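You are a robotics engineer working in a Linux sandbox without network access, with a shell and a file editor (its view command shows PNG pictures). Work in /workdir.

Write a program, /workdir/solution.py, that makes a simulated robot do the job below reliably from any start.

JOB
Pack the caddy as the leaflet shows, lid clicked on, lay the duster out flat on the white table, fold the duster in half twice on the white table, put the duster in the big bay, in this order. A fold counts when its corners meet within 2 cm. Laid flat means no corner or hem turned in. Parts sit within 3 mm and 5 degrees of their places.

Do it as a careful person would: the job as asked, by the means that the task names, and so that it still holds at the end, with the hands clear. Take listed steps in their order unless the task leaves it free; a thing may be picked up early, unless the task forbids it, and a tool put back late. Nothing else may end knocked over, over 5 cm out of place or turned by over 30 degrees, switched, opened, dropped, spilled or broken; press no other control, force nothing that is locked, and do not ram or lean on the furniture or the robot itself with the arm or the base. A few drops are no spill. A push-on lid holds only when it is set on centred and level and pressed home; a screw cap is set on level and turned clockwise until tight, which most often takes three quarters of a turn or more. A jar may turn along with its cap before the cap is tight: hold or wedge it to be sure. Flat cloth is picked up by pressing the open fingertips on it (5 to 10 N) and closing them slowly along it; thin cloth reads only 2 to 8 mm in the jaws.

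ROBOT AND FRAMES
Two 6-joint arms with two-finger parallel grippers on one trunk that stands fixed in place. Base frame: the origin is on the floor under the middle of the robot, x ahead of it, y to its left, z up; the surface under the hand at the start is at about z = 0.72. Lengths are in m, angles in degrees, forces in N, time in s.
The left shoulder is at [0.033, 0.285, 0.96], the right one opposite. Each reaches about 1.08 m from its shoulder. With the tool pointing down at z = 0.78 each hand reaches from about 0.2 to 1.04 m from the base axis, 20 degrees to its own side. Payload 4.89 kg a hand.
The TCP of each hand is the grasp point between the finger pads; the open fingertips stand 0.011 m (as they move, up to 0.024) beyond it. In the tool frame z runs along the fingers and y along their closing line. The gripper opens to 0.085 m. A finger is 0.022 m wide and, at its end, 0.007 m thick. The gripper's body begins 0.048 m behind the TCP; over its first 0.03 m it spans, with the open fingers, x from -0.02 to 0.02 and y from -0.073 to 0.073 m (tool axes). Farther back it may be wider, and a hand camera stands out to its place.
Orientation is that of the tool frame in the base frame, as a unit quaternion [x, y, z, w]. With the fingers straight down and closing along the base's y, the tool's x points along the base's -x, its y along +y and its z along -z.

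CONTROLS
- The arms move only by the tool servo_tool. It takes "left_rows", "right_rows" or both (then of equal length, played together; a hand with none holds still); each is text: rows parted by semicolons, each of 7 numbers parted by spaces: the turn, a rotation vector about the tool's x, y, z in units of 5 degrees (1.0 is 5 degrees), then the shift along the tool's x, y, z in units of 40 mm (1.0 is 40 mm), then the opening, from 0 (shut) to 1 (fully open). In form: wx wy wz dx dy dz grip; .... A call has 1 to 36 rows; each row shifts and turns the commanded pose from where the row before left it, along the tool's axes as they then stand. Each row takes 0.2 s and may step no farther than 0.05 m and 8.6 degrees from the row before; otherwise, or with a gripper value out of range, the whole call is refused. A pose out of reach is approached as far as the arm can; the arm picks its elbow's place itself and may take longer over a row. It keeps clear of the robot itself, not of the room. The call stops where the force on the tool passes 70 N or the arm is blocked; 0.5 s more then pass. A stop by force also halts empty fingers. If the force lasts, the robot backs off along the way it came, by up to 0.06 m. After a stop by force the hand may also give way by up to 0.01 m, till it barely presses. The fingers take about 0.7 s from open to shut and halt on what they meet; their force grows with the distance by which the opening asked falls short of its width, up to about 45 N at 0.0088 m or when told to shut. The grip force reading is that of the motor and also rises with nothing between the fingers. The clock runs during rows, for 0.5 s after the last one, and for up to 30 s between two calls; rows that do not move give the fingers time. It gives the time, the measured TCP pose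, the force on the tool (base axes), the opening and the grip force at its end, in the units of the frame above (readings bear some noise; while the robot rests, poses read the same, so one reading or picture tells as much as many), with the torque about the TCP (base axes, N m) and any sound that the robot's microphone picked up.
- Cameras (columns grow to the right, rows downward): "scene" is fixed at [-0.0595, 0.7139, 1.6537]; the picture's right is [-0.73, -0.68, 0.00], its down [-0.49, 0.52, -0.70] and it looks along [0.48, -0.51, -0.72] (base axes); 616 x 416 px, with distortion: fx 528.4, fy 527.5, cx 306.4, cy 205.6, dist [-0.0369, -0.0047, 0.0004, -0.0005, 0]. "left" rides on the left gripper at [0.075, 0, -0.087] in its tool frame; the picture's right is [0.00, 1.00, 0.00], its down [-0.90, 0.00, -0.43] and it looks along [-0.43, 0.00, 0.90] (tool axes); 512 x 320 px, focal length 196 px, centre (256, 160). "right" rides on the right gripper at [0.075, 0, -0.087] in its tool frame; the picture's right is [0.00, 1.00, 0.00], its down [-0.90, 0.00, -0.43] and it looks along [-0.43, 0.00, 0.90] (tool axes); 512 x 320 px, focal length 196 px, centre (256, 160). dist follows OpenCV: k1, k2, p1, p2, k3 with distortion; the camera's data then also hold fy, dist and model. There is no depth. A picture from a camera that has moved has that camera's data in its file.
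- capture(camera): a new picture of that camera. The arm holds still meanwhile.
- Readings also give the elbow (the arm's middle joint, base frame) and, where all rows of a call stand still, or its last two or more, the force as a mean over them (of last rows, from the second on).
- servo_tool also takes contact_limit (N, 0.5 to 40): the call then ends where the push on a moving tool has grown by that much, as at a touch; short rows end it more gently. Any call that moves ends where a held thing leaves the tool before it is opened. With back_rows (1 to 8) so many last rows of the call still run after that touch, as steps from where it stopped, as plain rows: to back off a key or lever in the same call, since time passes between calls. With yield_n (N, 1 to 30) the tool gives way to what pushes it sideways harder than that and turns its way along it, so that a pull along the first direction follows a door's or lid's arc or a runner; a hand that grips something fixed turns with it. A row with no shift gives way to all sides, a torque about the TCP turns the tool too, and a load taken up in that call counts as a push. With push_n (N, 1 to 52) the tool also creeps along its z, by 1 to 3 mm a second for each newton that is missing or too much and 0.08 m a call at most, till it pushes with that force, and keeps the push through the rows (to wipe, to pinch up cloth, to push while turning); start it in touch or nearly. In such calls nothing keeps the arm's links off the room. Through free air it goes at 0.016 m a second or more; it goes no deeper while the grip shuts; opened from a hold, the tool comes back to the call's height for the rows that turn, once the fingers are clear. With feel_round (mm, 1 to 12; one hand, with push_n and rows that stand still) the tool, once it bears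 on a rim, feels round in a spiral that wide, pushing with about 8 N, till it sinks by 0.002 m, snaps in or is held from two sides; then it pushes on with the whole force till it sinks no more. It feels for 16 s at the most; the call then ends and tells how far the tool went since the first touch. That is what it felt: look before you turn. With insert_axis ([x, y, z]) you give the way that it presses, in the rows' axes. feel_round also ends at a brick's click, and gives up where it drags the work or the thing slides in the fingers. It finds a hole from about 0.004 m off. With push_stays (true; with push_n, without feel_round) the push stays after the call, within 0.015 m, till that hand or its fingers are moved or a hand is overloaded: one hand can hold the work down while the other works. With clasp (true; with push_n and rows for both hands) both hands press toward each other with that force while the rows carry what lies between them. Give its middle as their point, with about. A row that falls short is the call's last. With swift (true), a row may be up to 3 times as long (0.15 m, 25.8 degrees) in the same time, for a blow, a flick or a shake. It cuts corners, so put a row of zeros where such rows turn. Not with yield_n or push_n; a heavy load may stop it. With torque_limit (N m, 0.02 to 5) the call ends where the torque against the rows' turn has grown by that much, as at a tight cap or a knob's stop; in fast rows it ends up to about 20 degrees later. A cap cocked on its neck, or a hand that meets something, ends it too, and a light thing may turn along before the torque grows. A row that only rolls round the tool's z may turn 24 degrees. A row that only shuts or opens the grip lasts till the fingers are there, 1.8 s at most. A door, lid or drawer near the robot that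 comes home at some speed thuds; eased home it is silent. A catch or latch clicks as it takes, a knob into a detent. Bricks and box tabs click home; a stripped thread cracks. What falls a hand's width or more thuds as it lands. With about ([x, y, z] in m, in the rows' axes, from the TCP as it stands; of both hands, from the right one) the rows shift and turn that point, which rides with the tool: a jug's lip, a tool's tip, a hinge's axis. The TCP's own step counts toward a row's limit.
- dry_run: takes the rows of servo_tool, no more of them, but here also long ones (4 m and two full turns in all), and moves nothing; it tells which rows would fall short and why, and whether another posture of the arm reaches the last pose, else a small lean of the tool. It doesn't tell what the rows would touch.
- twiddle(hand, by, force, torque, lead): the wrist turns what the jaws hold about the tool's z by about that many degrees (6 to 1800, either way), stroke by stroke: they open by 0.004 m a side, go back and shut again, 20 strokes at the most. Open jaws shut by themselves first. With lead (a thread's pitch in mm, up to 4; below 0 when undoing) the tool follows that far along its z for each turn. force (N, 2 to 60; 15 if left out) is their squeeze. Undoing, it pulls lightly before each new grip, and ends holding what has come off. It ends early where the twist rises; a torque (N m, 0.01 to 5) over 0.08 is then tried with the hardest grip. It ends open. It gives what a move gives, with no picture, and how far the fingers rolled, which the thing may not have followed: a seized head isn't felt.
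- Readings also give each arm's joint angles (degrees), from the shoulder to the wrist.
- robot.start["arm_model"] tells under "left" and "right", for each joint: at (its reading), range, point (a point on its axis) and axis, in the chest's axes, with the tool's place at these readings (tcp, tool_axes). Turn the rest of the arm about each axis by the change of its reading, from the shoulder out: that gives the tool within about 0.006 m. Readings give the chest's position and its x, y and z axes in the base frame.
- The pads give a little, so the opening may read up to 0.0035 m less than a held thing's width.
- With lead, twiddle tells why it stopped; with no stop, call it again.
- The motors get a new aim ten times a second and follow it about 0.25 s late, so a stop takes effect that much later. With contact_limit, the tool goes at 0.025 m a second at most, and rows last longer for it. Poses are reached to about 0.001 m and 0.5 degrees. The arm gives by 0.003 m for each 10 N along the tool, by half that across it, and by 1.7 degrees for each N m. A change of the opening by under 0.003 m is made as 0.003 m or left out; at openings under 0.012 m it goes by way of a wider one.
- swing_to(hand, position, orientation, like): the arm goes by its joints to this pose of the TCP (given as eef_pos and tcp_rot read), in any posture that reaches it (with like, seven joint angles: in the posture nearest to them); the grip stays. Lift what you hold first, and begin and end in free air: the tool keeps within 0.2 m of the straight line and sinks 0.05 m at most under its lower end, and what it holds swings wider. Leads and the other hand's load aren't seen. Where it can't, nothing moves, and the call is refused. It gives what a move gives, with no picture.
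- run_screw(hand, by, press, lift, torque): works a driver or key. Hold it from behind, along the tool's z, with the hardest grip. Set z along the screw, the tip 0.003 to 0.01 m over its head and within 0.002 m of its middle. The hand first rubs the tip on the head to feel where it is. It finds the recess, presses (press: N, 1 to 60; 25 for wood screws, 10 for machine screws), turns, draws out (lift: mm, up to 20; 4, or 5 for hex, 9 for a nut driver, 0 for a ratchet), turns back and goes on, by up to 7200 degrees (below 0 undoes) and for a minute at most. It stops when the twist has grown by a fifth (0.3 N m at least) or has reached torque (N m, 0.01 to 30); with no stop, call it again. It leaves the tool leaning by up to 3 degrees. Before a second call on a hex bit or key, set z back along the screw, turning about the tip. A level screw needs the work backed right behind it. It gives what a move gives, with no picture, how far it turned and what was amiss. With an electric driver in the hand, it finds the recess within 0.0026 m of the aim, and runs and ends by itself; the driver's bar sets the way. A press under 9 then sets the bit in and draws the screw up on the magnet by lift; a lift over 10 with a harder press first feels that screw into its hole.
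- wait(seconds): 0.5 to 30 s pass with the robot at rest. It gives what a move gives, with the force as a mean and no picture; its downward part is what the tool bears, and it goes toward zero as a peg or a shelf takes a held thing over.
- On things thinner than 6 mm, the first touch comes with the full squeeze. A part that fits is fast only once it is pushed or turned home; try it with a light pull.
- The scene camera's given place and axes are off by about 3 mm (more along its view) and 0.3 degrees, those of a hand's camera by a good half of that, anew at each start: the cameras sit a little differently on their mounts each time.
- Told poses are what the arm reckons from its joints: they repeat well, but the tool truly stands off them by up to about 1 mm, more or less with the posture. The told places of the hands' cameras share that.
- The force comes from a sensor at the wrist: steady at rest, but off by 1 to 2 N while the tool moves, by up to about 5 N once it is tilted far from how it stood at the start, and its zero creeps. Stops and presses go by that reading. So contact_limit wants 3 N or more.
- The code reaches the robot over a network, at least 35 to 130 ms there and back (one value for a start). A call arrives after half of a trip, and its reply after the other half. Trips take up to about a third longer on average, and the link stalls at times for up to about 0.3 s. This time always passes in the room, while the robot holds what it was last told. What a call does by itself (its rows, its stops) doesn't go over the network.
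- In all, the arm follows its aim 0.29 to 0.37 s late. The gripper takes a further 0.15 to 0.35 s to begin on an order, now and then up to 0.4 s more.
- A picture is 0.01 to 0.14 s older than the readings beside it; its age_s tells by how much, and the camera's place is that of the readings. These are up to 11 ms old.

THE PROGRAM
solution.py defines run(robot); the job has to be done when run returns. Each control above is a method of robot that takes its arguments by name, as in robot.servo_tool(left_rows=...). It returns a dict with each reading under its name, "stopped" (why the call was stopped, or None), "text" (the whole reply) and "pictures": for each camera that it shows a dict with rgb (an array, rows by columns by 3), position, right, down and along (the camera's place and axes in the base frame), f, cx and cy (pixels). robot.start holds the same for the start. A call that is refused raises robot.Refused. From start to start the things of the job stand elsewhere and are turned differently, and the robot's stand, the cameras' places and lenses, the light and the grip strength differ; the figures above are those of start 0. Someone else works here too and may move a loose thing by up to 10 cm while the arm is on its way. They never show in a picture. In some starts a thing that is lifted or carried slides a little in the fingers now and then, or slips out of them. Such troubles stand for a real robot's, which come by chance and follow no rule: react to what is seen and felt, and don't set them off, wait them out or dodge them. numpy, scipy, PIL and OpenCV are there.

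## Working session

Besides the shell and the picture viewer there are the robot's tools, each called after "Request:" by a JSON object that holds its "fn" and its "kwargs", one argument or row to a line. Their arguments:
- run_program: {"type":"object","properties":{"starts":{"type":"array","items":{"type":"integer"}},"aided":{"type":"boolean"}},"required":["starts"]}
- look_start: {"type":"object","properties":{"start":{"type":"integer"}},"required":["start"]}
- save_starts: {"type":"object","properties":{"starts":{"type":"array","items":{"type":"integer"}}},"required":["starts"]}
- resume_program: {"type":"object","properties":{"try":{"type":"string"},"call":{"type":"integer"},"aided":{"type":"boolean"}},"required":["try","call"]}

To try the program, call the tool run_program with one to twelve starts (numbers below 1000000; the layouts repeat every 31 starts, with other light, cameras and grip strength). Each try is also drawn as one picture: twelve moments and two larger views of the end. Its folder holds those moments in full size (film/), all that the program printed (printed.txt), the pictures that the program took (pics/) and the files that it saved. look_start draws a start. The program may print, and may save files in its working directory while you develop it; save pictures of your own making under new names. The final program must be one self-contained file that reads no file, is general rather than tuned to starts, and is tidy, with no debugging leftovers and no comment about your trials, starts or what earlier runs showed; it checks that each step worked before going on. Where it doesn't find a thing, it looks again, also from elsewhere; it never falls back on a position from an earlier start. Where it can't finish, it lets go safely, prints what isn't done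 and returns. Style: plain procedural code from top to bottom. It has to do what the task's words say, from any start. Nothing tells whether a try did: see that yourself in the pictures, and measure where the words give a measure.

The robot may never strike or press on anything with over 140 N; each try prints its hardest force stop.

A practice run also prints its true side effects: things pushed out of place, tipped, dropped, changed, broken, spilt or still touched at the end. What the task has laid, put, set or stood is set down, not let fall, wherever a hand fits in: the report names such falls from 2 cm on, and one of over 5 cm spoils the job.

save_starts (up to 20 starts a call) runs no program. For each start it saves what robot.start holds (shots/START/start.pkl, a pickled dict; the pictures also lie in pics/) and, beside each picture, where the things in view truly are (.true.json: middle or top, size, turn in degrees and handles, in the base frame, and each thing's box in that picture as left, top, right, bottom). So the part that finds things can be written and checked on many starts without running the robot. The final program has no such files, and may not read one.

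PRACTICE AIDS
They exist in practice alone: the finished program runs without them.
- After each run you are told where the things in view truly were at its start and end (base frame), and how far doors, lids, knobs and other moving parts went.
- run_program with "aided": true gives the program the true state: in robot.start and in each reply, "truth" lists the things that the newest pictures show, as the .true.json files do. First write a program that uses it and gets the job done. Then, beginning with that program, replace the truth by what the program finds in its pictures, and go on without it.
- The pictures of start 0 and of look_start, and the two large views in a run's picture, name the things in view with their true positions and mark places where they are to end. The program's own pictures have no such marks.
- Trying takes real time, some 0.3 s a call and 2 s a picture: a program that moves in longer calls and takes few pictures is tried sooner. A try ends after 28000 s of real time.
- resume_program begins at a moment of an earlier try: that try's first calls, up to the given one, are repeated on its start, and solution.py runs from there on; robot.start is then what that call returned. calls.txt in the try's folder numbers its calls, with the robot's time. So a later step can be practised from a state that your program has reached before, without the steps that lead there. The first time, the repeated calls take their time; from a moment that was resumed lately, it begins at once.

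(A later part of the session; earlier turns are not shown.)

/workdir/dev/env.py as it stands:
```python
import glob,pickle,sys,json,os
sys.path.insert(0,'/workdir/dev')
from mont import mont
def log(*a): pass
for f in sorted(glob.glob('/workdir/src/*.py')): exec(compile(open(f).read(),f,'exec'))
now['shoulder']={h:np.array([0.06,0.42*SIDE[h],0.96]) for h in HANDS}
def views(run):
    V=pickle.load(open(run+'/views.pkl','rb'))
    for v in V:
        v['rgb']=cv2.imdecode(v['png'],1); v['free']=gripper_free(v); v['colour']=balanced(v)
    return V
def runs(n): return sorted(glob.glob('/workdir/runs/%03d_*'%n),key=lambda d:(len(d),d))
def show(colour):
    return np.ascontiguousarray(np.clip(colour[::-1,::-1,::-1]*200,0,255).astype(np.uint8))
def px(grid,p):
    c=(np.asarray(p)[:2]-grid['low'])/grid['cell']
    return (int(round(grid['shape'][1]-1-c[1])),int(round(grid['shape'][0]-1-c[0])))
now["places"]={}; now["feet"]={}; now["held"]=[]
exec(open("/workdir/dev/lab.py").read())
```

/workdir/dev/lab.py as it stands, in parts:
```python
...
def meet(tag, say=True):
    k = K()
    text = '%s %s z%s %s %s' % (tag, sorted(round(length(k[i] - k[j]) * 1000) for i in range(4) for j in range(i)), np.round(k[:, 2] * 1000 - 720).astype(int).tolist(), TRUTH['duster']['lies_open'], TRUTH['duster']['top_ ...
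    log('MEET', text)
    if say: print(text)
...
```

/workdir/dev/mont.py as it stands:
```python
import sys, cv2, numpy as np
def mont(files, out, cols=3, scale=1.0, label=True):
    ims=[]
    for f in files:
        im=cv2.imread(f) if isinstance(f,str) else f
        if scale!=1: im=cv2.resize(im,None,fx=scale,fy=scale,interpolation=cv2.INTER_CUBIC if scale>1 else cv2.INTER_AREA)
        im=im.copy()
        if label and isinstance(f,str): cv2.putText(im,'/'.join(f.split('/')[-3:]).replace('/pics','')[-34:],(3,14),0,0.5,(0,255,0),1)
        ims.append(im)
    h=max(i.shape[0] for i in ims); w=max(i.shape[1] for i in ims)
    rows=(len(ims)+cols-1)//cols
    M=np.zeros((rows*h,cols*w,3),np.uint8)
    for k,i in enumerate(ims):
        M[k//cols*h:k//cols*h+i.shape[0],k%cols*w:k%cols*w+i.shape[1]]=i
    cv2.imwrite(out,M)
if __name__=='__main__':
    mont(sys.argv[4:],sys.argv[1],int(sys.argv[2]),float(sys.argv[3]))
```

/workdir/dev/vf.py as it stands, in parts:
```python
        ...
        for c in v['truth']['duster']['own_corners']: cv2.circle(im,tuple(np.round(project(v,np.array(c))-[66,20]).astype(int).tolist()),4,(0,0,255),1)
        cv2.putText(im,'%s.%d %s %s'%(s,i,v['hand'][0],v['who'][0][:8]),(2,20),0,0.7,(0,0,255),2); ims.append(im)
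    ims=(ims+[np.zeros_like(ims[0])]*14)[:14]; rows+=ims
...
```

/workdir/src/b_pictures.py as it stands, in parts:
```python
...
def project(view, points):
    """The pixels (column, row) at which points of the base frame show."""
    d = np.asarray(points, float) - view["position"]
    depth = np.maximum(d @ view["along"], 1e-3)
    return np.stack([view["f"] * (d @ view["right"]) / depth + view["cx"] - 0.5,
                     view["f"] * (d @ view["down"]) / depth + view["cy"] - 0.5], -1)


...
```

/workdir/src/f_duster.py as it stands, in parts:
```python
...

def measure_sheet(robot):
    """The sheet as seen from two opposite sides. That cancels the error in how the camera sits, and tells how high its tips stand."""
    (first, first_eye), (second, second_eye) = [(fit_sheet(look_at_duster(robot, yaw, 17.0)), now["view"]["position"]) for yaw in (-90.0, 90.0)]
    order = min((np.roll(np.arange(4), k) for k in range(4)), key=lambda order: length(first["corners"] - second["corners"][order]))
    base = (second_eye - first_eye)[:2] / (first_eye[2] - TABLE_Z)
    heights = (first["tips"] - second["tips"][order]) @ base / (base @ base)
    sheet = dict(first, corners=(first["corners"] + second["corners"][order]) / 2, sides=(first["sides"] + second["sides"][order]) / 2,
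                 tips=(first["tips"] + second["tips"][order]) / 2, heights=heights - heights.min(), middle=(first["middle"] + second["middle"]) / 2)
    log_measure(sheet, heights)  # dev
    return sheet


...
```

Request:
{"fn": "run_program", "kwargs": {
  "starts": [310,311,312,313,314,315,316,317,318,319,320,321],
  "aided": true
}}

```text
start 310: the program ran to its end; ended at 724 s after 402 calls; force stops 1, the hardest at 70 N; side effects: none; picture: runs/057_start310/film.png
truly, at the start (base frame, m): little wax tin middle [0.292, 0.03, 0.736], turned 120.0 degrees; cork block middle [0.388, 0.03, 0.735], turned -6.0 degrees; dark filler stick middle [0.547, 0.043, 0.755], turned -90.0 degrees; wax brush middle [0.497, 0.043, 0.767], turned -90.0 degrees; red wax lid middle [0.557, -0.063, 0.725], turned 7.0 degrees; duster middle [0.465, -0.226, 0.744], its own corners [[0.505, -0.272, 0.721], [0.454, -0.365, 0.721], [0.537, -0.259, 0.735], [0.399, -0.083, 0.721]], 21% lying open; white table top [0.517, -0.06, 0.72], turned -90.0 degrees; big bay top [0.444, 0.21, 0.725], turned -90.0 degrees; caddy leaflet middle [0.718, 0.28, 0.853], turned -92.0 degrees; brush holder middle [0.522, 0.043, 0.73], turned -90.0 degrees; polishing caddy middle [0.408, 0.21, 0.734], turned -90.0 degrees
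truly, at the end (base frame, m): little wax tin middle [0.292, 0.03, 0.736], turned 120.0 degrees; cork block middle [0.388, 0.032, 0.735], turned -5.0 degrees; dark filler stick middle [0.54, 0.057, 0.755], turned -111.0 degrees; wax brush middle [0.501, 0.079, 0.767], turned -119.0 degrees; red wax lid middle [0.555, -0.059, 0.725], turned 0.0 degrees; duster middle [0.446, 0.191, 0.731], its own corners [[0.533, 0.132, 0.727], [0.514, 0.116, 0.742], [0.512, 0.11, 0.75], [0.533, 0.136, 0.727]], 26% lying open; white table top [0.517, -0.06, 0.72], turned -90.0 degrees; big bay top [0.444, 0.21, 0.725], turned -90.0 degrees; caddy leaflet middle [0.718, 0.28, 0.853], turned -92.0 degrees; polishing caddy middle [0.408, 0.21, 0.734], turned -90.0 degrees; brush holder middle [0.517, 0.066, 0.73], turned -111.0 degrees; upright divider middle [0.453, -0.875, 0.768], turned -90.0 degrees
bay [4, 10, 29, 31, 38, 41] z[7, 22, 30, 7] 0.26 0.75

start 311: the program ran to its end; ended at 525 s after 270 calls; force stops 0; side effects: none; picture: runs/057_start311/film.png
truly, at the start (base frame, m): little wax tin middle [0.442, 0.018, 0.736], turned 42.0 degrees; cork block middle [0.64, -0.016, 0.735], turned 15.0 degrees; dark filler stick middle [0.754, 0.097, 0.755], turned -88.0 degrees; wax brush middle [0.704, 0.095, 0.767], turned -88.0 degrees; red wax lid middle [0.556, 0.032, 0.725], turned -164.0 degrees; duster middle [0.57, -0.231, 0.751], its own corners [[0.625, -0.23, 0.721], [0.617, -0.347, 0.721], [0.642, -0.243, 0.735], [0.513, -0.122, 0.721]], 17% lying open; white table top [0.667, -0.01, 0.72], turned -90.0 degrees; big bay top [0.594, 0.26, 0.725], turned -90.0 degrees; polishing caddy middle [0.558, 0.26, 0.734], turned -90.0 degrees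; brush holder middle [0.729, 0.096, 0.73], turned -88.0 degrees; caddy leaflet middle [0.848, 0.356, 0.853], turned -86.0 degrees
truly, at the end (base frame, m): little wax tin middle [0.442, 0.018, 0.736], turned 42.0 degrees; cork block middle [0.659, 0.001, 0.735], turned 10.0 degrees; dark filler stick middle [0.754, 0.097, 0.755], turned -88.0 degrees; wax brush middle [0.704, 0.095, 0.767], turned -88.0 degrees; red wax lid middle [0.564, 0.05, 0.725], turned 180.0 degrees; duster middle [0.598, 0.271, 0.73], its own corners [[0.666, 0.189, 0.732], [0.655, 0.194, 0.741], [0.691, 0.19, 0.727], [0.656, 0.168, 0.735]], 28% lying open; white table top [0.667, -0.01, 0.72], turned -90.0 degrees; big bay top [0.594, 0.26, 0.725], turned -90.0 degrees; caddy leaflet middle [0.848, 0.356, 0.853], turned -86.0 degrees; polishing caddy middle [0.558, 0.26, 0.734], turned -90.0 degrees; brush holder middle [0.729, 0.096, 0.73], turned -88.0 degrees; corner cap middle [0.438, -0.825, 0.739], turned -90.0 degrees; upright divider middle [0.603, -0.825, 0.768], turned -90.0 degrees; corner cap middle [0.438, -0.867, 0.739], turned -90.0 degrees
bay [15, 23, 26, 27, 39, 42] z[12, 21, 7, 15] 0.28 0.749

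start 312: the program ran to its end; ended at 347 s after 189 calls; force stops 0; side effects: none; picture: runs/057_start312/film.png
truly, at the start (base frame, m): little wax tin middle [0.422, 0.07, 0.736], turned -106.0 degrees; cork block middle [0.63, 0.015, 0.735], turned -127.0 degrees; dark filler stick middle [0.692, 0.106, 0.755], turned -94.0 degrees; wax brush middle [0.642, 0.11, 0.767], turned -94.0 degrees; red wax lid middle [0.546, 0.09, 0.725], turned -95.0 degrees; duster middle [0.549, -0.238, 0.745], its own corners [[0.614, -0.241, 0.722], [0.565, -0.352, 0.721], [0.602, -0.242, 0.773], [0.505, -0.115, 0.721]], 21% lying open; white table top [0.667, -0.01, 0.72], turned -90.0 degrees; big bay top [0.594, 0.26, 0.725], turned -90.0 degrees; polishing caddy middle [0.558, 0.26, 0.734], turned -90.0 degrees; caddy leaflet middle [0.868, 0.345, 0.853], turned -87.0 degrees; brush holder middle [0.667, 0.108, 0.73], turned -94.0 degrees
truly, at the end (base frame, m): little wax tin middle [0.422, 0.07, 0.736], turned -106.0 degrees; cork block middle [0.638, 0.031, 0.735], turned -132.0 degrees; dark filler stick middle [0.695, 0.112, 0.755], turned -100.0 degrees; wax brush middle [0.684, 0.216, 0.735], turned -163.0 degrees; red wax lid middle [0.547, 0.097, 0.725], turned -92.0 degrees; duster middle [0.599, 0.247, 0.731], its own corners [[0.666, 0.159, 0.752], [0.673, 0.161, 0.741], [0.684, 0.195, 0.74], [0.664, 0.167, 0.736]], 26% lying open; white table top [0.667, -0.01, 0.72], turned -90.0 degrees; big bay top [0.594, 0.26, 0.725], turned -90.0 degrees; caddy leaflet middle [0.868, 0.345, 0.853], turned -87.0 degrees; polishing caddy middle [0.558, 0.26, 0.734], turned -90.0 degrees; brush holder middle [0.669, 0.117, 0.73], turned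 -100.0 degrees; corner cap middle [0.438, -0.825, 0.739], turned -90.0 degrees; upright divider middle [0.603, -0.825, 0.768], turned -90.0 degrees; corner cap middle [0.438, -0.867, 0.739], turned -90.0 degrees
bay [12, 13, 18, 35, 36, 42] z[32, 21, 20, 16] 0.26 0.757

start 313: the program ran to its end; ended at 471 s after 263 calls; force stops 0; side effects: none; picture: runs/057_start313/film.png
truly, at the start (base frame, m): little wax tin middle [0.571, 0.244, 0.736], turned -88.0 degrees; cork block middle [0.653, 0.251, 0.735], turned 77.0 degrees; dark filler stick middle [0.884, 0.192, 0.755], turned -56.0 degrees; wax brush middle [0.843, 0.164, 0.767], turned -56.0 degrees; red wax lid middle [0.675, 0.168, 0.725], turned 48.0 degrees; duster middle [0.675, -0.049, 0.745], its own corners [[0.736, -0.051, 0.721], [0.725, -0.161, 0.721], [0.719, -0.049, 0.765], [0.594, 0.073, 0.725]], 18% lying open; white table top [0.817, 0.14, 0.72], turned -90.0 degrees; big bay top [0.744, 0.41, 0.725], turned -90.0 degrees; polishing caddy middle [0.708, 0.41, 0.734], turned -90.0 degrees; caddy leaflet middle [1.012, 0.502, 0.853], turned -86.0 degrees
truly, at the end (base frame, m): little wax tin middle [0.571, 0.244, 0.736], turned -88.0 degrees; cork block middle [0.653, 0.251, 0.735], turned 77.0 degrees; dark filler stick middle [0.884, 0.192, 0.755], turned -56.0 degrees; wax brush middle [0.843, 0.164, 0.767], turned -56.0 degrees; red wax lid middle [0.675, 0.168, 0.725], turned 48.0 degrees; duster middle [0.724, -0.073, 0.722], its own corners [[0.877, 0.081, 0.737], [0.57, 0.089, 0.721], [0.563, -0.243, 0.721], [0.881, -0.213, 0.736]], 89% lying open; white table top [0.817, 0.14, 0.72], turned -90.0 degrees; big bay top [0.744, 0.41, 0.725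], turned -90.0 degrees; brush holder middle [0.864, 0.178, 0.73], turned -56.0 degrees; polishing caddy middle [0.708, 0.41, 0.734], turned -90.0 degrees

start 314: the program ran to its end; ended at 475 s after 262 calls; force stops 0; side effects: none; picture: runs/057_start314/film.png
truly, at the start (base frame, m): little wax tin middle [0.748, 0.176, 0.736], turned 82.0 degrees; cork block middle [0.771, 0.092, 0.735], turned -96.0 degrees; dark filler stick middle [0.882, 0.174, 0.755], turned -95.0 degrees; wax brush middle [0.832, 0.178, 0.767], turned -95.0 degrees; red wax lid middle [0.591, 0.178, 0.725], turned 36.0 degrees; duster middle [0.667, -0.084, 0.744], its own corners [[0.697, -0.107, 0.721], [0.642, -0.182, 0.724], [0.736, -0.105, 0.721], [0.676, 0.031, 0.721]], 15% lying open; white table top [0.817, 0.09, 0.72], turned -90.0 degrees; big bay top [0.744, 0.36, 0.725], turned -90.0 degrees; polishing caddy middle [0.708, 0.36, 0.734], turned -90.0 degrees; brush holder middle [0.857, 0.176, 0.73], turned -95.0 degrees
truly, at the end (base frame, m): little wax tin middle [0.748, 0.176, 0.736], turned 82.0 degrees; cork block middle [0.771, 0.092, 0.735], turned -96.0 degrees; dark filler stick middle [0.882, 0.174, 0.755], turned -95.0 degrees; wax brush middle [0.832, 0.178, 0.767], turned -95.0 degrees; red wax lid middle [0.591, 0.178, 0.725], turned 36.0 degrees; duster middle [0.777, -0.125, 0.725], its own corners [[0.613, 0.038, 0.721], [0.637, -0.214, 0.726], [0.878, -0.288, 0.736], [0.852, -0.037, 0.723]], 71% lying open; white table top [0.817, 0.09, 0.72], turned -90.0 degrees; big bay top [0.744, 0.36, 0.725], turned -90.0 degrees; brush holder middle [0.857, 0.176, 0.73], turned -95.0 degrees; polishing caddy middle [0.708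, 0.36, 0.734], turned -90.0 degrees; caddy leaflet middle [1.012, 0.447, 0.853], turned -93.0 degrees

start 315: the program ran to its end; ended at 453 s after 260 calls; force stops 0; side effects: none; picture: runs/057_start315/film.png
truly, at the start (base frame, m): little wax tin middle [0.57, 0.104, 0.736], turned -103.0 degrees; cork block middle [0.665, 0.08, 0.735], turned 73.0 degrees; dark filler stick middle [0.783, 0.088, 0.755], turned -57.0 degrees; wax brush middle [0.741, 0.06, 0.767], turned -57.0 degrees; red wax lid middle [0.573, -0.015, 0.725], turned 78.0 degrees; duster middle [0.653, -0.205, 0.744], its own corners [[0.705, -0.224, 0.728], [0.655, -0.322, 0.721], [0.651, -0.165, 0.747], [0.668, -0.121, 0.721]], 19% lying open; white table top [0.767, -0.01, 0.72], turned -90.0 degrees; big bay top [0.694, 0.26, 0.725], turned -90.0 degrees; polishing caddy middle [0.658, 0.26, 0.734], turned -90.0 degrees; caddy leaflet middle [0.96, 0.347, 0.853], turned -89.0 degrees; brush holder middle [0.762, 0.074, 0.73], turned -57.0 degrees
truly, at the end (base frame, m): little wax tin middle [0.57, 0.104, 0.736], turned -103.0 degrees; cork block middle [0.665, 0.08, 0.735], turned 73.0 degrees; dark filler stick middle [0.783, 0.088, 0.755], turned -57.0 degrees; wax brush middle [0.741, 0.06, 0.767], turned -57.0 degrees; red wax lid middle [0.573, -0.015, 0.725], turned 78.0 degrees; duster middle [0.717, -0.243, 0.722], its own corners [[0.884, -0.103, 0.721], [0.864, -0.388, 0.721], [0.553, -0.407, 0.721], [0.568, -0.076, 0.735]], 90% lying open; white table top [0.767, -0.01, 0.72], turned -90.0 degrees; big bay top [0.694, 0.26, 0.725], turned -90.0 degrees; brush holder middle [0.762, 0.074, 0.73], turned -57.0 degrees; polishing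 caddy middle [0.658, 0.26, 0.734], turned -90.0 degrees; upright divider middle [0.703, -0.825, 0.768], turned -90.0 degrees

start 316: the program ran to its end; ended at 573 s after 313 calls; force stops 0; side effects: none; picture: runs/057_start316/film.png
truly, at the start (base frame, m): little wax tin middle [0.734, 0.093, 0.736], turned 93.0 degrees; cork block middle [0.645, 0.155, 0.735], turned -141.0 degrees; dark filler stick middle [0.879, 0.121, 0.755], turned -80.0 degrees; wax brush middle [0.83, 0.112, 0.767], turned -80.0 degrees; red wax lid middle [0.918, 0.012, 0.725], turned 179.0 degrees; duster middle [0.748, -0.14, 0.746], its own corners [[0.792, -0.145, 0.721], [0.767, -0.24, 0.721], [0.771, -0.121, 0.777], [0.688, -0.072, 0.721]], 18% lying open; white table top [0.817, 0.04, 0.72], turned -90.0 degrees; big bay top [0.744, 0.31, 0.725], turned -90.0 degrees; polishing caddy middle [0.708, 0.31, 0.734], turned -90.0 degrees; brush holder middle [0.854, 0.117, 0.73], turned -80.0 degrees
truly, at the end (base frame, m): little wax tin middle [0.734, 0.093, 0.736], turned 93.0 degrees; cork block middle [0.645, 0.155, 0.735], turned -141.0 degrees; dark filler stick middle [0.879, 0.121, 0.755], turned -80.0 degrees; wax brush middle [0.83, 0.112, 0.767], turned -80.0 degrees; red wax lid middle [0.918, 0.012, 0.725], turned 179.0 degrees; duster middle [0.714, -0.246, 0.721], its own corners [[0.874, -0.072, 0.721], [0.538, -0.089, 0.721], [0.557, -0.423, 0.721], [0.867, -0.389, 0.721]], 99% lying open; white table top [0.817, 0.04, 0.72], turned -90.0 degrees; big bay top [0.744, 0.31, 0.725], turned -90.0 degrees; brush holder middle [0.854, 0.117, 0.73], turned -80.0 degrees; upright divider middle [0.753, -0.775, 0.768], turned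 -90.0 degrees; polishing caddy middle [0.708, 0.31, 0.734], turned -90.0 degrees

start 317: the program ran to its end; ended at 444 s after 240 calls; force stops 0; side effects: none; picture: runs/057_start317/film.png
truly, at the start (base frame, m): little wax tin middle [0.734, 0.097, 0.736], turned 61.0 degrees; cork block middle [0.642, 0.094, 0.735], turned 65.0 degrees; dark filler stick middle [0.901, 0.135, 0.755], turned -94.0 degrees; wax brush middle [0.851, 0.138, 0.767], turned -94.0 degrees; red wax lid middle [0.865, 0.046, 0.725], turned -33.0 degrees; duster middle [0.757, -0.152, 0.744], its own corners [[0.805, -0.179, 0.721], [0.717, -0.244, 0.721], [0.774, -0.134, 0.776], [0.766, -0.041, 0.721]], 19% lying open; white table top [0.867, 0.04, 0.72], turned -90.0 degrees; big bay top [0.794, 0.31, 0.725], turned -90.0 degrees; polishing caddy middle [0.758, 0.31, 0.734], turned -90.0 degrees; caddy leaflet middle [1.052, 0.405, 0.853], turned -92.0 degrees; brush holder middle [0.876, 0.136, 0.73], turned -94.0 degrees
truly, at the end (base frame, m): little wax tin middle [0.734, 0.097, 0.736], turned 61.0 degrees; cork block middle [0.642, 0.094, 0.735], turned 65.0 degrees; dark filler stick middle [0.901, 0.135, 0.755], turned -94.0 degrees; wax brush middle [0.851, 0.138, 0.767], turned -94.0 degrees; red wax lid middle [0.865, 0.046, 0.725], turned -33.0 degrees; duster middle [0.763, -0.252, 0.732], its own corners [[0.729, -0.176, 0.727], [0.782, -0.42, 0.746], [0.877, -0.23, 0.723], [0.789, -0.125, 0.724]], 42% lying open; white table top [0.867, 0.04, 0.72], turned -90.0 degrees; big bay top [0.794, 0.31, 0.725], turned -90.0 degrees; upright divider middle [0.803, -0.775, 0.768], turned -90.0 degrees; upright divider middle [0.803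, -0.825, 0.768], turned -90.0 degrees

start 318: the program ran to its end; ended at 445 s after 253 calls; force stops 0; side effects: none; picture: runs/057_start318/film.png
truly, at the start (base frame, m): little wax tin middle [0.549, 0.104, 0.736], turned 88.0 degrees; cork block middle [0.708, 0.112, 0.735], turned 80.0 degrees; dark filler stick middle [0.766, 0.188, 0.755], turned -89.0 degrees; wax brush middle [0.716, 0.187, 0.767], turned -89.0 degrees; red wax lid middle [0.604, 0.201, 0.725], turned 96.0 degrees; duster middle [0.643, -0.107, 0.746], its own corners [[0.693, -0.136, 0.721], [0.62, -0.224, 0.721], [0.704, -0.142, 0.756], [0.601, 0.011, 0.721]], 21% lying open; white table top [0.767, 0.09, 0.72], turned -90.0 degrees; big bay top [0.694, 0.36, 0.725], turned -90.0 degrees; polishing caddy middle [0.658, 0.36, 0.734], turned -90.0 degrees; brush holder middle [0.741, 0.188, 0.73], turned -89.0 degrees
truly, at the end (base frame, m): little wax tin middle [0.549, 0.104, 0.736], turned 88.0 degrees; cork block middle [0.708, 0.112, 0.735], turned 80.0 degrees; dark filler stick middle [0.766, 0.188, 0.755], turned -89.0 degrees; wax brush middle [0.716, 0.187, 0.767], turned -89.0 degrees; red wax lid middle [0.604, 0.201, 0.725], turned 96.0 degrees; duster middle [0.669, -0.14, 0.721], its own corners [[0.821, 0.036, 0.723], [0.49, 0.015, 0.721], [0.516, -0.321, 0.721], [0.825, -0.271, 0.721]], 99% lying open; white table top [0.767, 0.09, 0.72], turned -90.0 degrees; big bay top [0.694, 0.36, 0.725], turned -90.0 degrees; brush holder middle [0.741, 0.188, 0.73], turned -89.0 degrees; polishing caddy middle [0.658, 0.36, 0.734], turned -90.0 degrees; caddy leaflet middle [0.98, 0.427, 0.853], turned -90.0 degrees

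start 319: the program ran to its end; ended at 396 s after 210 calls; force stops 0; side effects: none; picture: runs/057_start319/film.png
truly, at the start (base frame, m): little wax tin middle [0.486, 0.102, 0.736], turned -165.0 degrees; cork block middle [0.57, 0.108, 0.735], turned -82.0 degrees; dark filler stick middle [0.724, 0.11, 0.755], turned -72.0 degrees; wax brush middle [0.676, 0.094, 0.767], turned -72.0 degrees; red wax lid middle [0.455, -0.005, 0.725], turned 49.0 degrees; duster middle [0.515, -0.21, 0.745], its own corners [[0.58, -0.203, 0.721], [0.567, -0.315, 0.721], [0.559, -0.193, 0.783], [0.431, -0.117, 0.721]], 23% lying open; white table top [0.667, -0.01, 0.72], turned -90.0 degrees; big bay top [0.594, 0.26, 0.725], turned -90.0 degrees; caddy leaflet middle [0.873, 0.328, 0.853], turned -89.0 degrees; polishing caddy middle [0.558, 0.26, 0.734], turned -90.0 degrees; brush holder middle [0.7, 0.102, 0.73], turned -72.0 degrees
truly, at the end (base frame, m): little wax tin middle [0.486, 0.102, 0.736], turned -165.0 degrees; cork block middle [0.569, 0.135, 0.735], turned -87.0 degrees; dark filler stick middle [0.724, 0.11, 0.755], turned -72.0 degrees; wax brush middle [0.676, 0.094, 0.767], turned -72.0 degrees; red wax lid middle [0.459, -0.004, 0.725], turned 54.0 degrees; duster middle [0.599, 0.25, 0.731], its own corners [[0.68, 0.16, 0.735], [0.673, 0.194, 0.73], [0.675, 0.177, 0.73], [0.666, 0.16, 0.747]], 26% lying open; white table top [0.667, -0.01, 0.72], turned -90.0 degrees; big bay top [0.594, 0.26, 0.725], turned -90.0 degrees; caddy leaflet middle [0.873, 0.328, 0.853], turned -89.0 degrees; polishing caddy middle [0.558, 0.26, 0.734], turned -90.0 degrees; brush holder middle [0.7, 0.102, 0.73], turned -72.0 degrees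; corner cap middle [0.438, -0.825, 0.739], turned -90.0 degrees; upright divider middle [0.603, -0.825, 0.768], turned -90.0 degrees; corner cap middle [0.438, -0.867, 0.739], turned -90.0 degrees
bay [17, 18, 18, 26, 35, 39] z[15, 10, 10, 27] 0.26 0.754

start 320: the program ran to its end; ended at 545 s after 288 calls; force stops 2, the hardest at 70 N; side effects: none; picture: runs/057_start320/film.png
truly, at the start (base frame, m): little wax tin middle [0.538, 0.064, 0.736], turned -59.0 degrees; cork block middle [0.798, -0.035, 0.735], turned 148.0 degrees; dark filler stick middle [0.744, 0.091, 0.755], turned -89.0 degrees; wax brush middle [0.694, 0.09, 0.767], turned -89.0 degrees; red wax lid middle [0.415, 0.019, 0.725], turned -107.0 degrees; duster middle [0.569, -0.205, 0.748], its own corners [[0.621, -0.213, 0.724], [0.573, -0.304, 0.721], [0.566, -0.163, 0.794], [0.607, -0.137, 0.721]], 18% lying open; white table top [0.667, -0.01, 0.72], turned -90.0 degrees; big bay top [0.594, 0.26, 0.725], turned -90.0 degrees; caddy leaflet middle [0.875, 0.353, 0.853], turned -90.0 degrees; polishing caddy middle [0.558, 0.26, 0.734], turned -90.0 degrees; brush holder middle [0.719, 0.09, 0.73], turned -89.0 degrees
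truly, at the end (base frame, m): little wax tin middle [0.538, 0.064, 0.736], turned -58.0 degrees; cork block middle [0.798, -0.035, 0.735], turned 148.0 degrees; dark filler stick middle [0.744, 0.091, 0.755], turned -89.0 degrees; wax brush middle [0.694, 0.09, 0.767], turned -89.0 degrees; red wax lid middle [0.415, 0.019, 0.725], turned -107.0 degrees; duster middle [0.583, 0.277, 0.73], its own corners [[0.662, 0.201, 0.73], [0.659, 0.2, 0.727], [0.629, 0.174, 0.732], [0.655, 0.192, 0.727]], 27% lying open; white table top [0.667, -0.01, 0.72], turned -90.0 degrees; big bay top [0.594, 0.26, 0.725], turned -90.0 degrees; polishing caddy middle [0.558, 0.26, 0.734], turned -90.0 degrees; caddy leaflet middle [0.875, 0.353, 0.853], turned -90.0 degrees; brush holder middle [0.719, 0.09, 0.73], turned -89.0 degrees; corner cap middle [0.438, -0.825, 0.739], turned -90.0 degrees; upright divider middle [0.603, -0.825, 0.768], turned -90.0 degrees; corner cap middle [0.438, -0.867, 0.739], turned -90.0 degrees
bay [4, 9, 12, 32, 40, 43] z[10, 7, 12, 7] 0.27 0.756

start 321: the program ran to its end; ended at 558 s after 302 calls; force stops 0; side effects: wk duster is still touched; picture: runs/057_start321/film.png
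truly, at the start (base frame, m): little wax tin middle [0.617, 0.007, 0.736], turned 13.0 degrees; cork block middle [0.817, 0.01, 0.735], turned 74.0 degrees; dark filler stick middle [0.729, 0.114, 0.755], turned -82.0 degrees; wax brush middle [0.68, 0.107, 0.767], turned -82.0 degrees; red wax lid middle [0.447, 0.075, 0.725], turned 95.0 degrees; duster middle [0.593, -0.191, 0.746], its own corners [[0.633, -0.205, 0.721], [0.607, -0.292, 0.721], [0.599, -0.163, 0.771], [0.558, -0.098, 0.721]], 19% lying open; white table top [0.667, -0.01, 0.72], turned -90.0 degrees; big bay top [0.594, 0.26, 0.725], turned -90.0 degrees; caddy leaflet middle [0.869, 0.326, 0.853], turned -90.0 degrees; polishing caddy middle [0.558, 0.26, 0.734], turned -90.0 degrees; brush holder middle [0.704, 0.11, 0.73], turned -82.0 degrees
truly, at the end (base frame, m): little wax tin middle [0.634, 0.021, 0.736], turned 27.0 degrees; cork block middle [0.817, 0.01, 0.735], turned 74.0 degrees; dark filler stick middle [0.729, 0.114, 0.755], turned -82.0 degrees; wax brush middle [0.68, 0.107, 0.767], turned -82.0 degrees; red wax lid middle [0.447, 0.075, 0.725], turned 95.0 degrees; duster middle [0.449, 0.409, 0.934], its own corners [[0.468, 0.418, 0.884], [0.45, 0.426, 0.855], [0.43, 0.429, 0.781], [0.455, 0.463, 0.836]], 13% lying open; white table top [0.667, -0.01, 0.72], turned -90.0 degrees; big bay top [0.594, 0.26, 0.725], turned -90.0 degrees; polishing caddy middle [0.558, 0.26, 0.734], turned -90.0 degrees
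```

```bash
cd /workdir; dev/sm 057 | cut -c1-520; grep -h "^SPOT" runs/057*/log.txt | awk '{printf "%s ",$2}'; echo; grep -h "^UNCURL" runs/057*/log.txt | sort | cut -c8-80
```

```text
310 0.07 | @13 19 . 48 > 73 > 89 i33 89 > 98(s6 c16 h1) i16 100(s2 c10 h1) u1:28>23 !arm did not 100(s2 c10 h1) u2:23>15 u1:16>16  || flat D5 z[12,16,1,1] l2.7 r2.0  || fold1 [9, 13] r2.7 l8.0 r2.4 l3.2 r4.4 l4.4  || fold2 9 l3.2  || bay 41 @724
311 0.07 | @14 15 > 45 > 65 > 88 i36 96(s10 c12 h6) u1:18>9 u1:17>15 u0:15>10  || flat D5 z[6,9,1,10] l2.4 r2.4  || fold1 [2, 15] l4.4 r3.2  || fold2 38 l4.0  || bay 42 @524
312 0.049 | @13 20 > 60 > 98(s3 c6 h2)  || flat D8 z[1,2,1,9] l2.0 r2.0  || fold1 [8, 11] l3.1 r3.5  || fold2 22 l2.7  || bay 42 @346
313 0.07 | @16 15 > 50 > 64 > 83 > 87 i37 97(s10 c10 h1) u2:13>7 u0:16>12 u0:12>12 > !duster would not @470
314 0.049 | @16 12 . 31 > 29 > 30 > 25 > 19 . 25 > !duster would not @475
315 0.07 | @14 17 > 46 > 65 > 58 > 72 > 87 i40 87 > !duster would not @452
316 0.07 | @15 17 . 42 > 81 > 97(s11 c15 h3) u1:1>1 u1:1>1 > 98(s8 c15 h2) u2:5>1 u2:12>10 u2:3>3 u1:16>8 u1:1>2 u0:10>11 u1:3>1 u2:9>7 > !duster would not @572
317 0.049 | @15 18 . 26 > 48 . 50 > 54 > 65 > 64 . !duster would not @444
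318 0.049 | @15 20 > 57 > 63 > 98(s5 c16 h1) i16 98(s4 c16 h1) > 99(s5 c13 h1) u0:15>13 u0:13>13 > !duster would not @444
319 0.049 | @13 21 > 67 > 96(s13 c9 h1) u0:1>1 u1:16>8  || flat D1 z[1,1,1,8] l2.0 r2.0  || fold1 [2, 4] l3.1 r3.1  || fold2 23 l10.9  || bay 39 @395
320 0.07 | @14 16 . 36 > 69 > 77 > 95(s12 c9 h4) u2:11>5  || flat D8 z[1,11,1,1] l2.1 r2.1  || fold1 [7, 9] l2.9 r3.1  || fold2 48 l3.6  || bay 43 @544
321 0.07 | @13 18 . 44 > 58 > 88 i54 91 i23 91 i24 92 i14 92 > 100(s4 c19 h2) i19 100(s3 c12 h2) u2:24>10 u1:20>4 u2:10>54  || flat D32 z[8,3,4,12] l2.8 r2.0  || fold1 [18, 42] l3.2 r9.9 !duster is not @557
-0.0047 -0.0082 -0.0072 -0.0011 -0.0094 -0.0018 -0.0078 -0.0043 -0.0051 -0.0063 -0.0108 -0.0023 
0 0 z 1 1 out 8 aside -4 aim -5 top 0.736
0 1 z 12 12 out 1 aside -1 aim 12 top 0.732
0 1 z 16 12 out 2 aside -1 aim 13 top 0.732
0 3 z 10 11 out 1 aside 0 aim 13 top 0.731
0 3 z 13 13 out 2 aside 1 aim 14 top 0.733
0 3 z 15 10 out 1 aside 2 aim 7 top 0.737
0 3 z 15 13 out 3 aside -2 aim 17 top 0.733
1 0 z 1 2 out 3 aside 0 aim -3 top 0.73
1 1 z 16 16 out 26 aside -4 aim 7 top 0.736
1 1 z 16 8 out 5 aside -3 aim 5 top 0.731
1 1 z 18 9 out 6 aside 2 aim 3 top 0.737
1 1 z 28 23 out 13 aside 0 aim 14 top 0.743
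1 2 z 20 4 out 12 aside 1 aim 11 top 0.73
1 2 z 3 1 out 3 aside 0 aim 5 top 0.731
1 3 z 1 1 out 1 aside 8 aim 17 top 0.73
1 3 z 1 1 out 4 aside 1 aim 17 top 0.729
1 3 z 16 8 out 8 aside -3 aim 2 top 0.729
1 3 z 17 15 out 9 aside 5 aim 3 top 0.737
2 0 z 5 1 out -2 aside -1 aim -12 top 0.736
2 1 z 23 15 out 4 aside 5 aim -1 top 0.735
2 1 z 9 7 out 2 aside -1 aim -12 top 0.731
2 2 z 11 5 out 7 aside -3 aim -8 top 0.733
2 2 z 3 3 out 4 aside 2 aim -15 top 0.736
2 3 z 10 54 out 2 aside 0 aim 5 top 0.774
2 3 z 12 10 out 1 aside 1 aim 2 top 0.736
2 3 z 13 7 out 0 aside 0 aim -8 top 0.736
2 3 z 24 10 out -4 aside 3 aim 5 top 0.74
```

```bash
cd /workdir/dev; python3 vl.py 57 0.42 313 314 315 316 317 318
```

```text
(no output)
```

View /workdir/view/a.png

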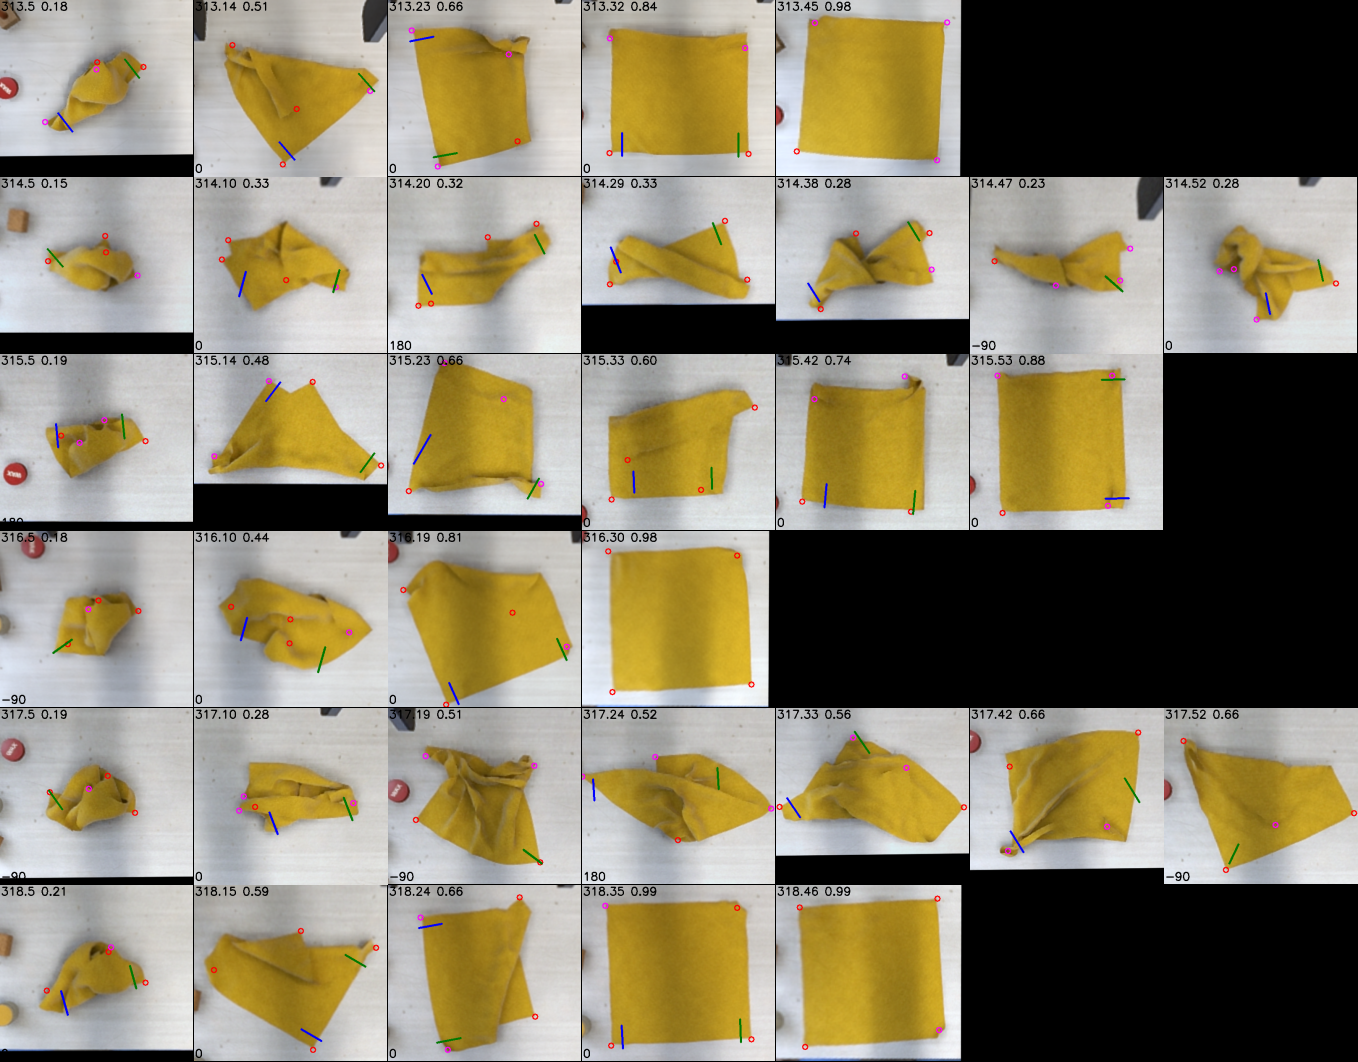

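```bash
cd /workdir; for s in 310 311 312 319 320; do echo == $s; awk '/^MEET fold1/{f=1} f&&/^(HALVES|PINCH|MEET)/' runs/057_start$s/log.txt | cut -c1-150 | sed 's/^PINCH \(.\)[a-z]* \([0-9.]*\) .* \([0-9.]*\)$/P \1 \2 w\3/' ; done; cat dev/vr.py
```

```text
== 310
MEET fold1 [9, 13, 327, 332, 336, 341] z[1, 1, 2, 2] 0.49 0.736
P r 0.07 w0.0027
P l 0.07 w0.008
HALVES pinch (-140 68 2) (-132 81 1) (131 80 2) (150 68 1)
HALVES undone (-174 71 3) (-165 83 1) (158 71 2) (165 64 1)
P r 0.082 w0.0024
P l 0.082 w0.0032
HALVES pinch (-128 84 2) (-126 89 1) (126 80 1) (139 68 1)
HALVES undone (-157 91 2) (-154 95 1) (162 64 1) (165 56 1)
P r 0.066 w0.0044
P l 0.066 w0.0044
HALVES pinch (-135 75 2) (-134 76 1) (130 78 1) (136 73 1)
HALVES hang (-12 78 31) (6 70 34) (9 78 32) (-1 80 34)
HALVES land (-124 -82 1) (-129 -77 1) (-136 -78 7) (-137 -77 1)
HALVES end (-169 -82 1) (-174 -78 1) (-173 -83 7) (-177 -78 2)
MEET fold2 [3, 6, 7, 8, 8, 9] z[2, 1, 1, 7] 0.26 0.734
P l 0.07 w0.0032
HALVES pinch (-89 -91 2) (-87 -89 1) (-84 -91 1) (-83 -96 3)
HALVES hang (-97 -45 24) (-114 -36 24) (-112 -70 2) (-107 -45 34)
HALVES land (-100 -82 7) (-116 -68 22) (-123 -65 35) (-94 -81 10)
HALVES end (-108 -84 7) (-124 -65 22) (-130 -63 30) (-104 -84 7)
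MEET bay [4, 10, 29, 31, 38, 41] z[7, 22, 30, 7] 0.26 0.75
== 311
MEET fold1 [2, 15, 333, 334, 335, 336] z[1, 10, 3, 1] 0.48 0.748
P l 0.07 w0.0044
P r 0.07 w0.0032
HALVES pinch (-135 -65 9) (-134 -77 1) (135 -71 3) (141 -63 1)
HALVES hang (-26 -70 31) (-8 -79 29) (16 -86 35) (-13 -68 16)
HALVES land (-128 -73 16) (-126 -85 5) (-111 -96 1) (-136 -74 6)
HALVES end (-169 -71 16) (-169 -81 7) (-153 -96 1) (-179 -69 8)
MEET fold2 [13, 13, 16, 23, 33, 38] z[7, 16, 1, 8] 0.27 0.738
P l 0.07 w0.004
HALVES pinch (-131 -64 8) (-121 -76 8) (-120 -65 16) (-105 -93 1)
HALVES hang (-122 -59 6) (-110 -66 5) (-110 -53 14) (-100 -90 1)
HALVES land (-130 -65 26) (-125 -72 12) (-125 -58 23) (-117 -96 7)
HALVES end (-128 -62 15) (-107 -72 12) (-102 -61 21) (-106 -97 7)
MEET bay [15, 23, 26, 27, 39, 42] z[12, 21, 7, 15] 0.28 0.749
== 312
MEET fold1 [8, 11, 328, 335, 336, 343] z[1, 3, 2, 1] 0.51 0.738
P l 0.07 w0.0031
P r 0.07 w0.0035
HALVES pinch (-136 -84 2) (-132 -79 1) (135 -78 2) (147 -68 1)
HALVES hang (-9 -84 29) (-3 -78 31) (5 -84 40) (-3 -80 27)
HALVES land (-129 -90 1) (-124 -86 1) (-98 -99 1) (-117 -93 1)
HALVES end (-155 -99 2) (-155 -94 1) (-135 -102 1) (-154 -98 1)
MEET fold2 [2, 4, 5, 19, 20, 22] z[1, 1, 2, 1] 0.26 0.74
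P l 0.07 w0.0027
HALVES pinch (-106 -84 1) (-102 -82 2) (-86 -90 1) (-86 -93 6)
HALVES hang (-130 -66 13) (-114 -64 6) (-123 -73 1) (-98 -81 23)
HALVES land (-123 -68 46) (-120 -68 29) (-123 -76 35) (-102 -89 21)
HALVES end (-128 -70 32) (-120 -68 16) (-126 -77 21) (-92 -88 20)
MEET bay [12, 13, 18, 35, 36, 42] z[32, 21, 20, 16] 0.26 0.757
== 319
MEET fold1 [2, 4, 333, 334, 337, 338] z[1, 2, 1, 1] 0.53 0.728
P l 0.07 w0.0031
P r 0.07 w0.0031
HALVES pinch (-135 -81 1) (-134 -80 2) (134 -81 1) (141 -80 1)
HALVES hang (3 -81 27) (-3 -80 31) (9 -80 31) (0 -66 12)
HALVES land (-132 -85 3) (-131 -84 4) (-124 -82 2) (-142 -69 1)
HALVES end (-174 -74 2) (-171 -72 4) (-168 -81 3) (-186 -67 4)
MEET fold2 [4, 9, 10, 14, 16, 23] z[3, 4, 2, 4] 0.26 0.745
P l 0.07 w0.0109
HALVES pinch (-130 -42 4) (-119 -51 2) (-114 -50 4) (-114 -58 3)
HALVES hang (-128 -44 2) (-108 -56 14) (-95 -57 23) (-122 -59 10)
HALVES land (-128 -68 33) (-112 -77 13) (-96 -75 11) (-125 -83 23)
HALVES end (-132 -70 27) (-115 -79 10) (-98 -77 10) (-132 -84 15)
MEET bay [17, 18, 18, 26, 35, 39] z[15, 10, 10, 27] 0.26 0.754
== 320
MEET fold1 [7, 9, 327, 331, 336, 340] z[3, 1, 1, 2] 0.5 0.741
P l 0.07 w0.0029
P r 0.07 w0.0031
HALVES pinch (-135 -74 2) (-131 -74 1) (134 -75 5) (150 -61 1)
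HALVES hang (-8 -77 28) (7 -70 28) (17 -76 33) (7 -43 1)
HALVES land (-136 -74 5) (-134 -72 2) (-124 -76 1) (-155 -40 3)
HALVES end (-177 -73 5) (-175 -71 2) (-167 -75 1) (-197 -38 4)
MEET fold2 [4, 9, 11, 40, 40, 48] z[5, 2, 4, 1] 0.27 0.743
P l 0.07 w0.0036
HALVES pinch (-122 -39 1) (-101 -70 6) (-99 -68 3) (-87 -73 1)
HALVES hang (-104 -34 1) (-84 -67 1) (-82 -63 1) (-83 -62 1)
HALVES land (-126 -38 11) (-102 -70 12) (-102 -67 8) (-106 -64 7)
HALVES end (-123 -37 12) (-96 -70 10) (-97 -67 7) (-105 -63 7)
MEET bay [4, 9, 12, 32, 40, 43] z[10, 7, 12, 7] 0.27 0.756
from env import *
# vr.py run [first [last]] : all pictures of a lab run
V=views(runs(int(sys.argv[1]))[0]); ims=[]; a=int(sys.argv[2]) if len(sys.argv)>2 else 0; b=int(sys.argv[3]) if len(sys.argv)>3 else len(V)
for i,v in list(enumerate(V))[a:b]:
    im=np.ascontiguousarray(v['rgb'][:,:,::-1]); cv2.putText(im,'%d %s %s'%(i,v['hand'][0],v['who'][0]),(2,18),0,0.7,(0,0,255),2)
    for c in v['truth']['duster']['own_corners']: cv2.circle(im,tuple(np.round(project(v,np.array(c))).astype(int).tolist()),4,(0,0,255),1)
    ims.append(im)
mont(ims,'/workdir/view/a.png',4,0.7)
```

```bash
cd /workdir/dev; cat > vp.py <<'E'
from env import *
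# zoomed wrist views at the pinches of the folds: vp.py run who starts...
n=int(sys.argv[1]); ims=[]
for d in runs(n):
    s=d.split('start')[1]
    if len(sys.argv)>3 and s not in sys.argv[3:]: continue
    V=views(d); seen=0
    for i,v in enumerate(V):
        if 'lay' in v and 'duster' in v['truth']: two=v['truth']['duster']['lies_open']<0.6 and 'measure_sheet' in v['who']
        if v['who'][0]=='pinch' and sys.argv[2] in v['who'] and two:
            im=cv2.resize(np.ascontiguousarray(v['rgb'][130:250,186:326,::-1]),None,fx=2.4,fy=2.4,interpolation=cv2.INTER_CUBIC)
            cv2.putText(im,'%s.%d %s'%(s,i,v['hand'][0]),(2,18),0,0.6,(0,0,255),2); ims.append(im)
mont(ims[:20],'/workdir/view/a.png',4,1.0)
E
python3 vp.py 57 fold_in_half 310 311 312 319 320 321
```

```text
(no output)
```

View /workdir/view/a.png

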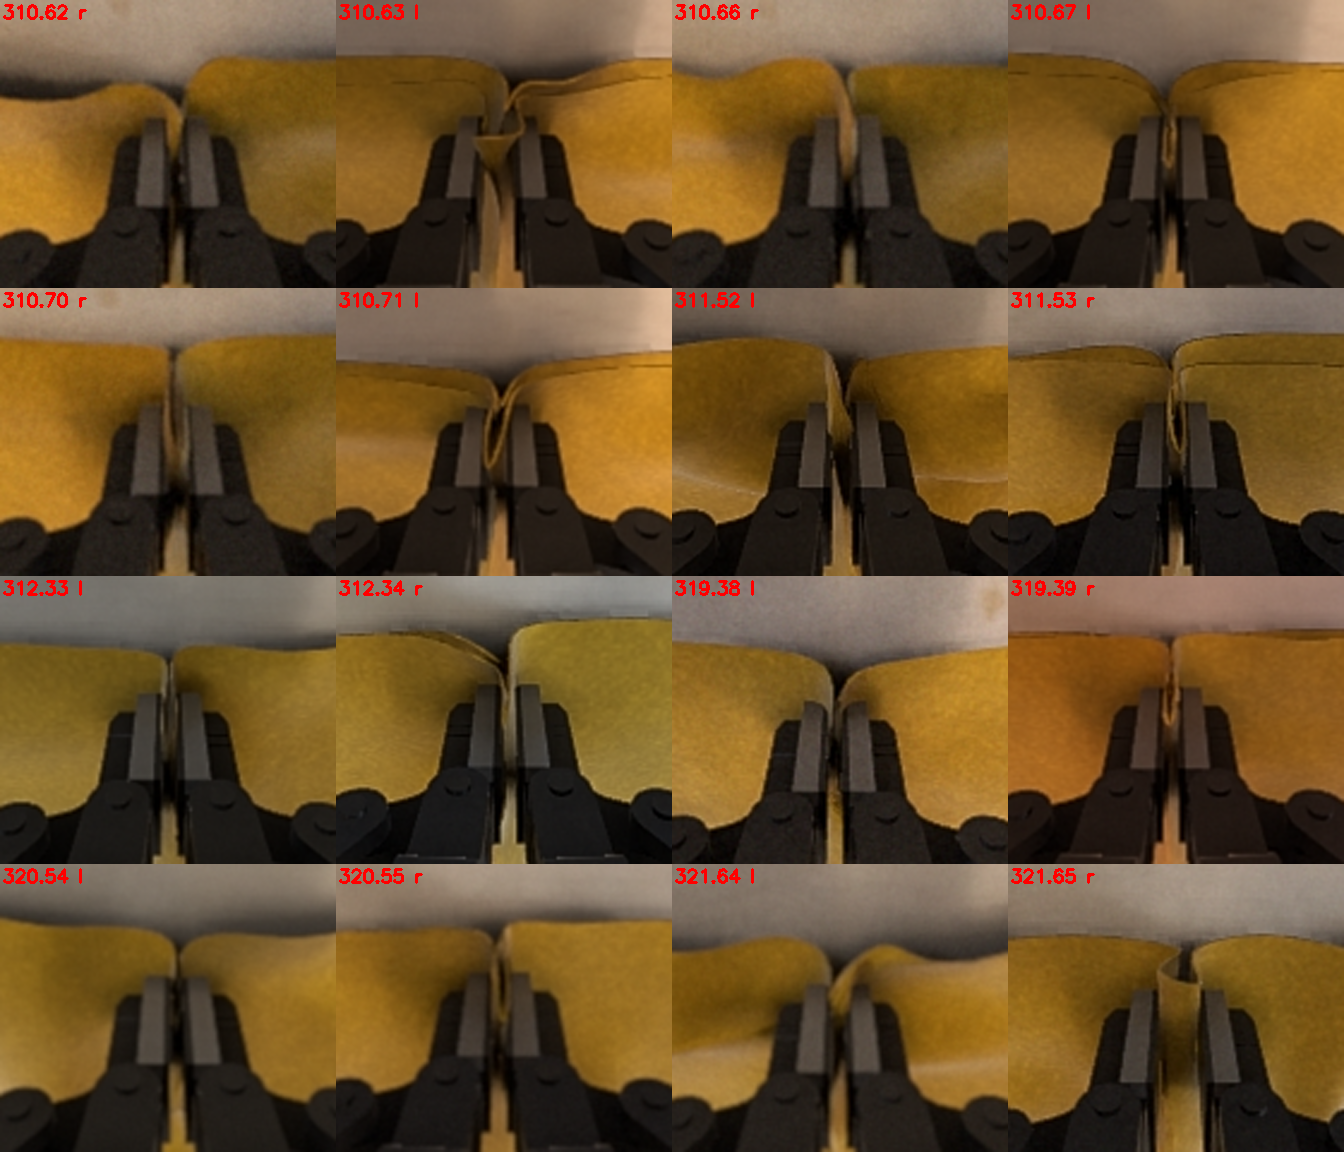

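```bash
cd /workdir/dev; cat > vq.py <<'E'
from env import *
# wrist views by caller: vq.py run who zoom starts...
n=int(sys.argv[1]); ims=[]; z=float(sys.argv[3])
for d in runs(n):
    s=d.split('start')[1]
    if len(sys.argv)>4 and s not in sys.argv[4:]: continue
    V=views(d)
    for i,v in enumerate(V):
        if sys.argv[2] in v['who'][:4] and v['truth']['duster']['lies_open']<0.4 and i>20:
            a=v['rgb'][:,:,::-1].copy()
            for c in v['truth']['duster']['own_corners']: cv2.circle(a,tuple(np.round(project(v,np.array(c))).astype(int).tolist()),2,(0,0,255),1)
            w,h=int(168/z),int(126/z); cy=int(np.clip(165,h,320-h))
            im=cv2.resize(np.ascontiguousarray(a[cy-h:cy+h,256-w:256+w]),(336,252),interpolation=cv2.INTER_CUBIC)
            cv2.putText(im,'%s.%d %s %s'%(s,i,v['hand'][0],v['who'][0]),(2,18),0,0.6,(0,0,255),2); ims.append(im)
mont(ims[:25],'/workdir/view/a.png',int(os.environ.get('C',4)),1.0)
E
python3 vq.py 57 tip_over 1.7 310 311 312 319
```

```text
(no output)
```

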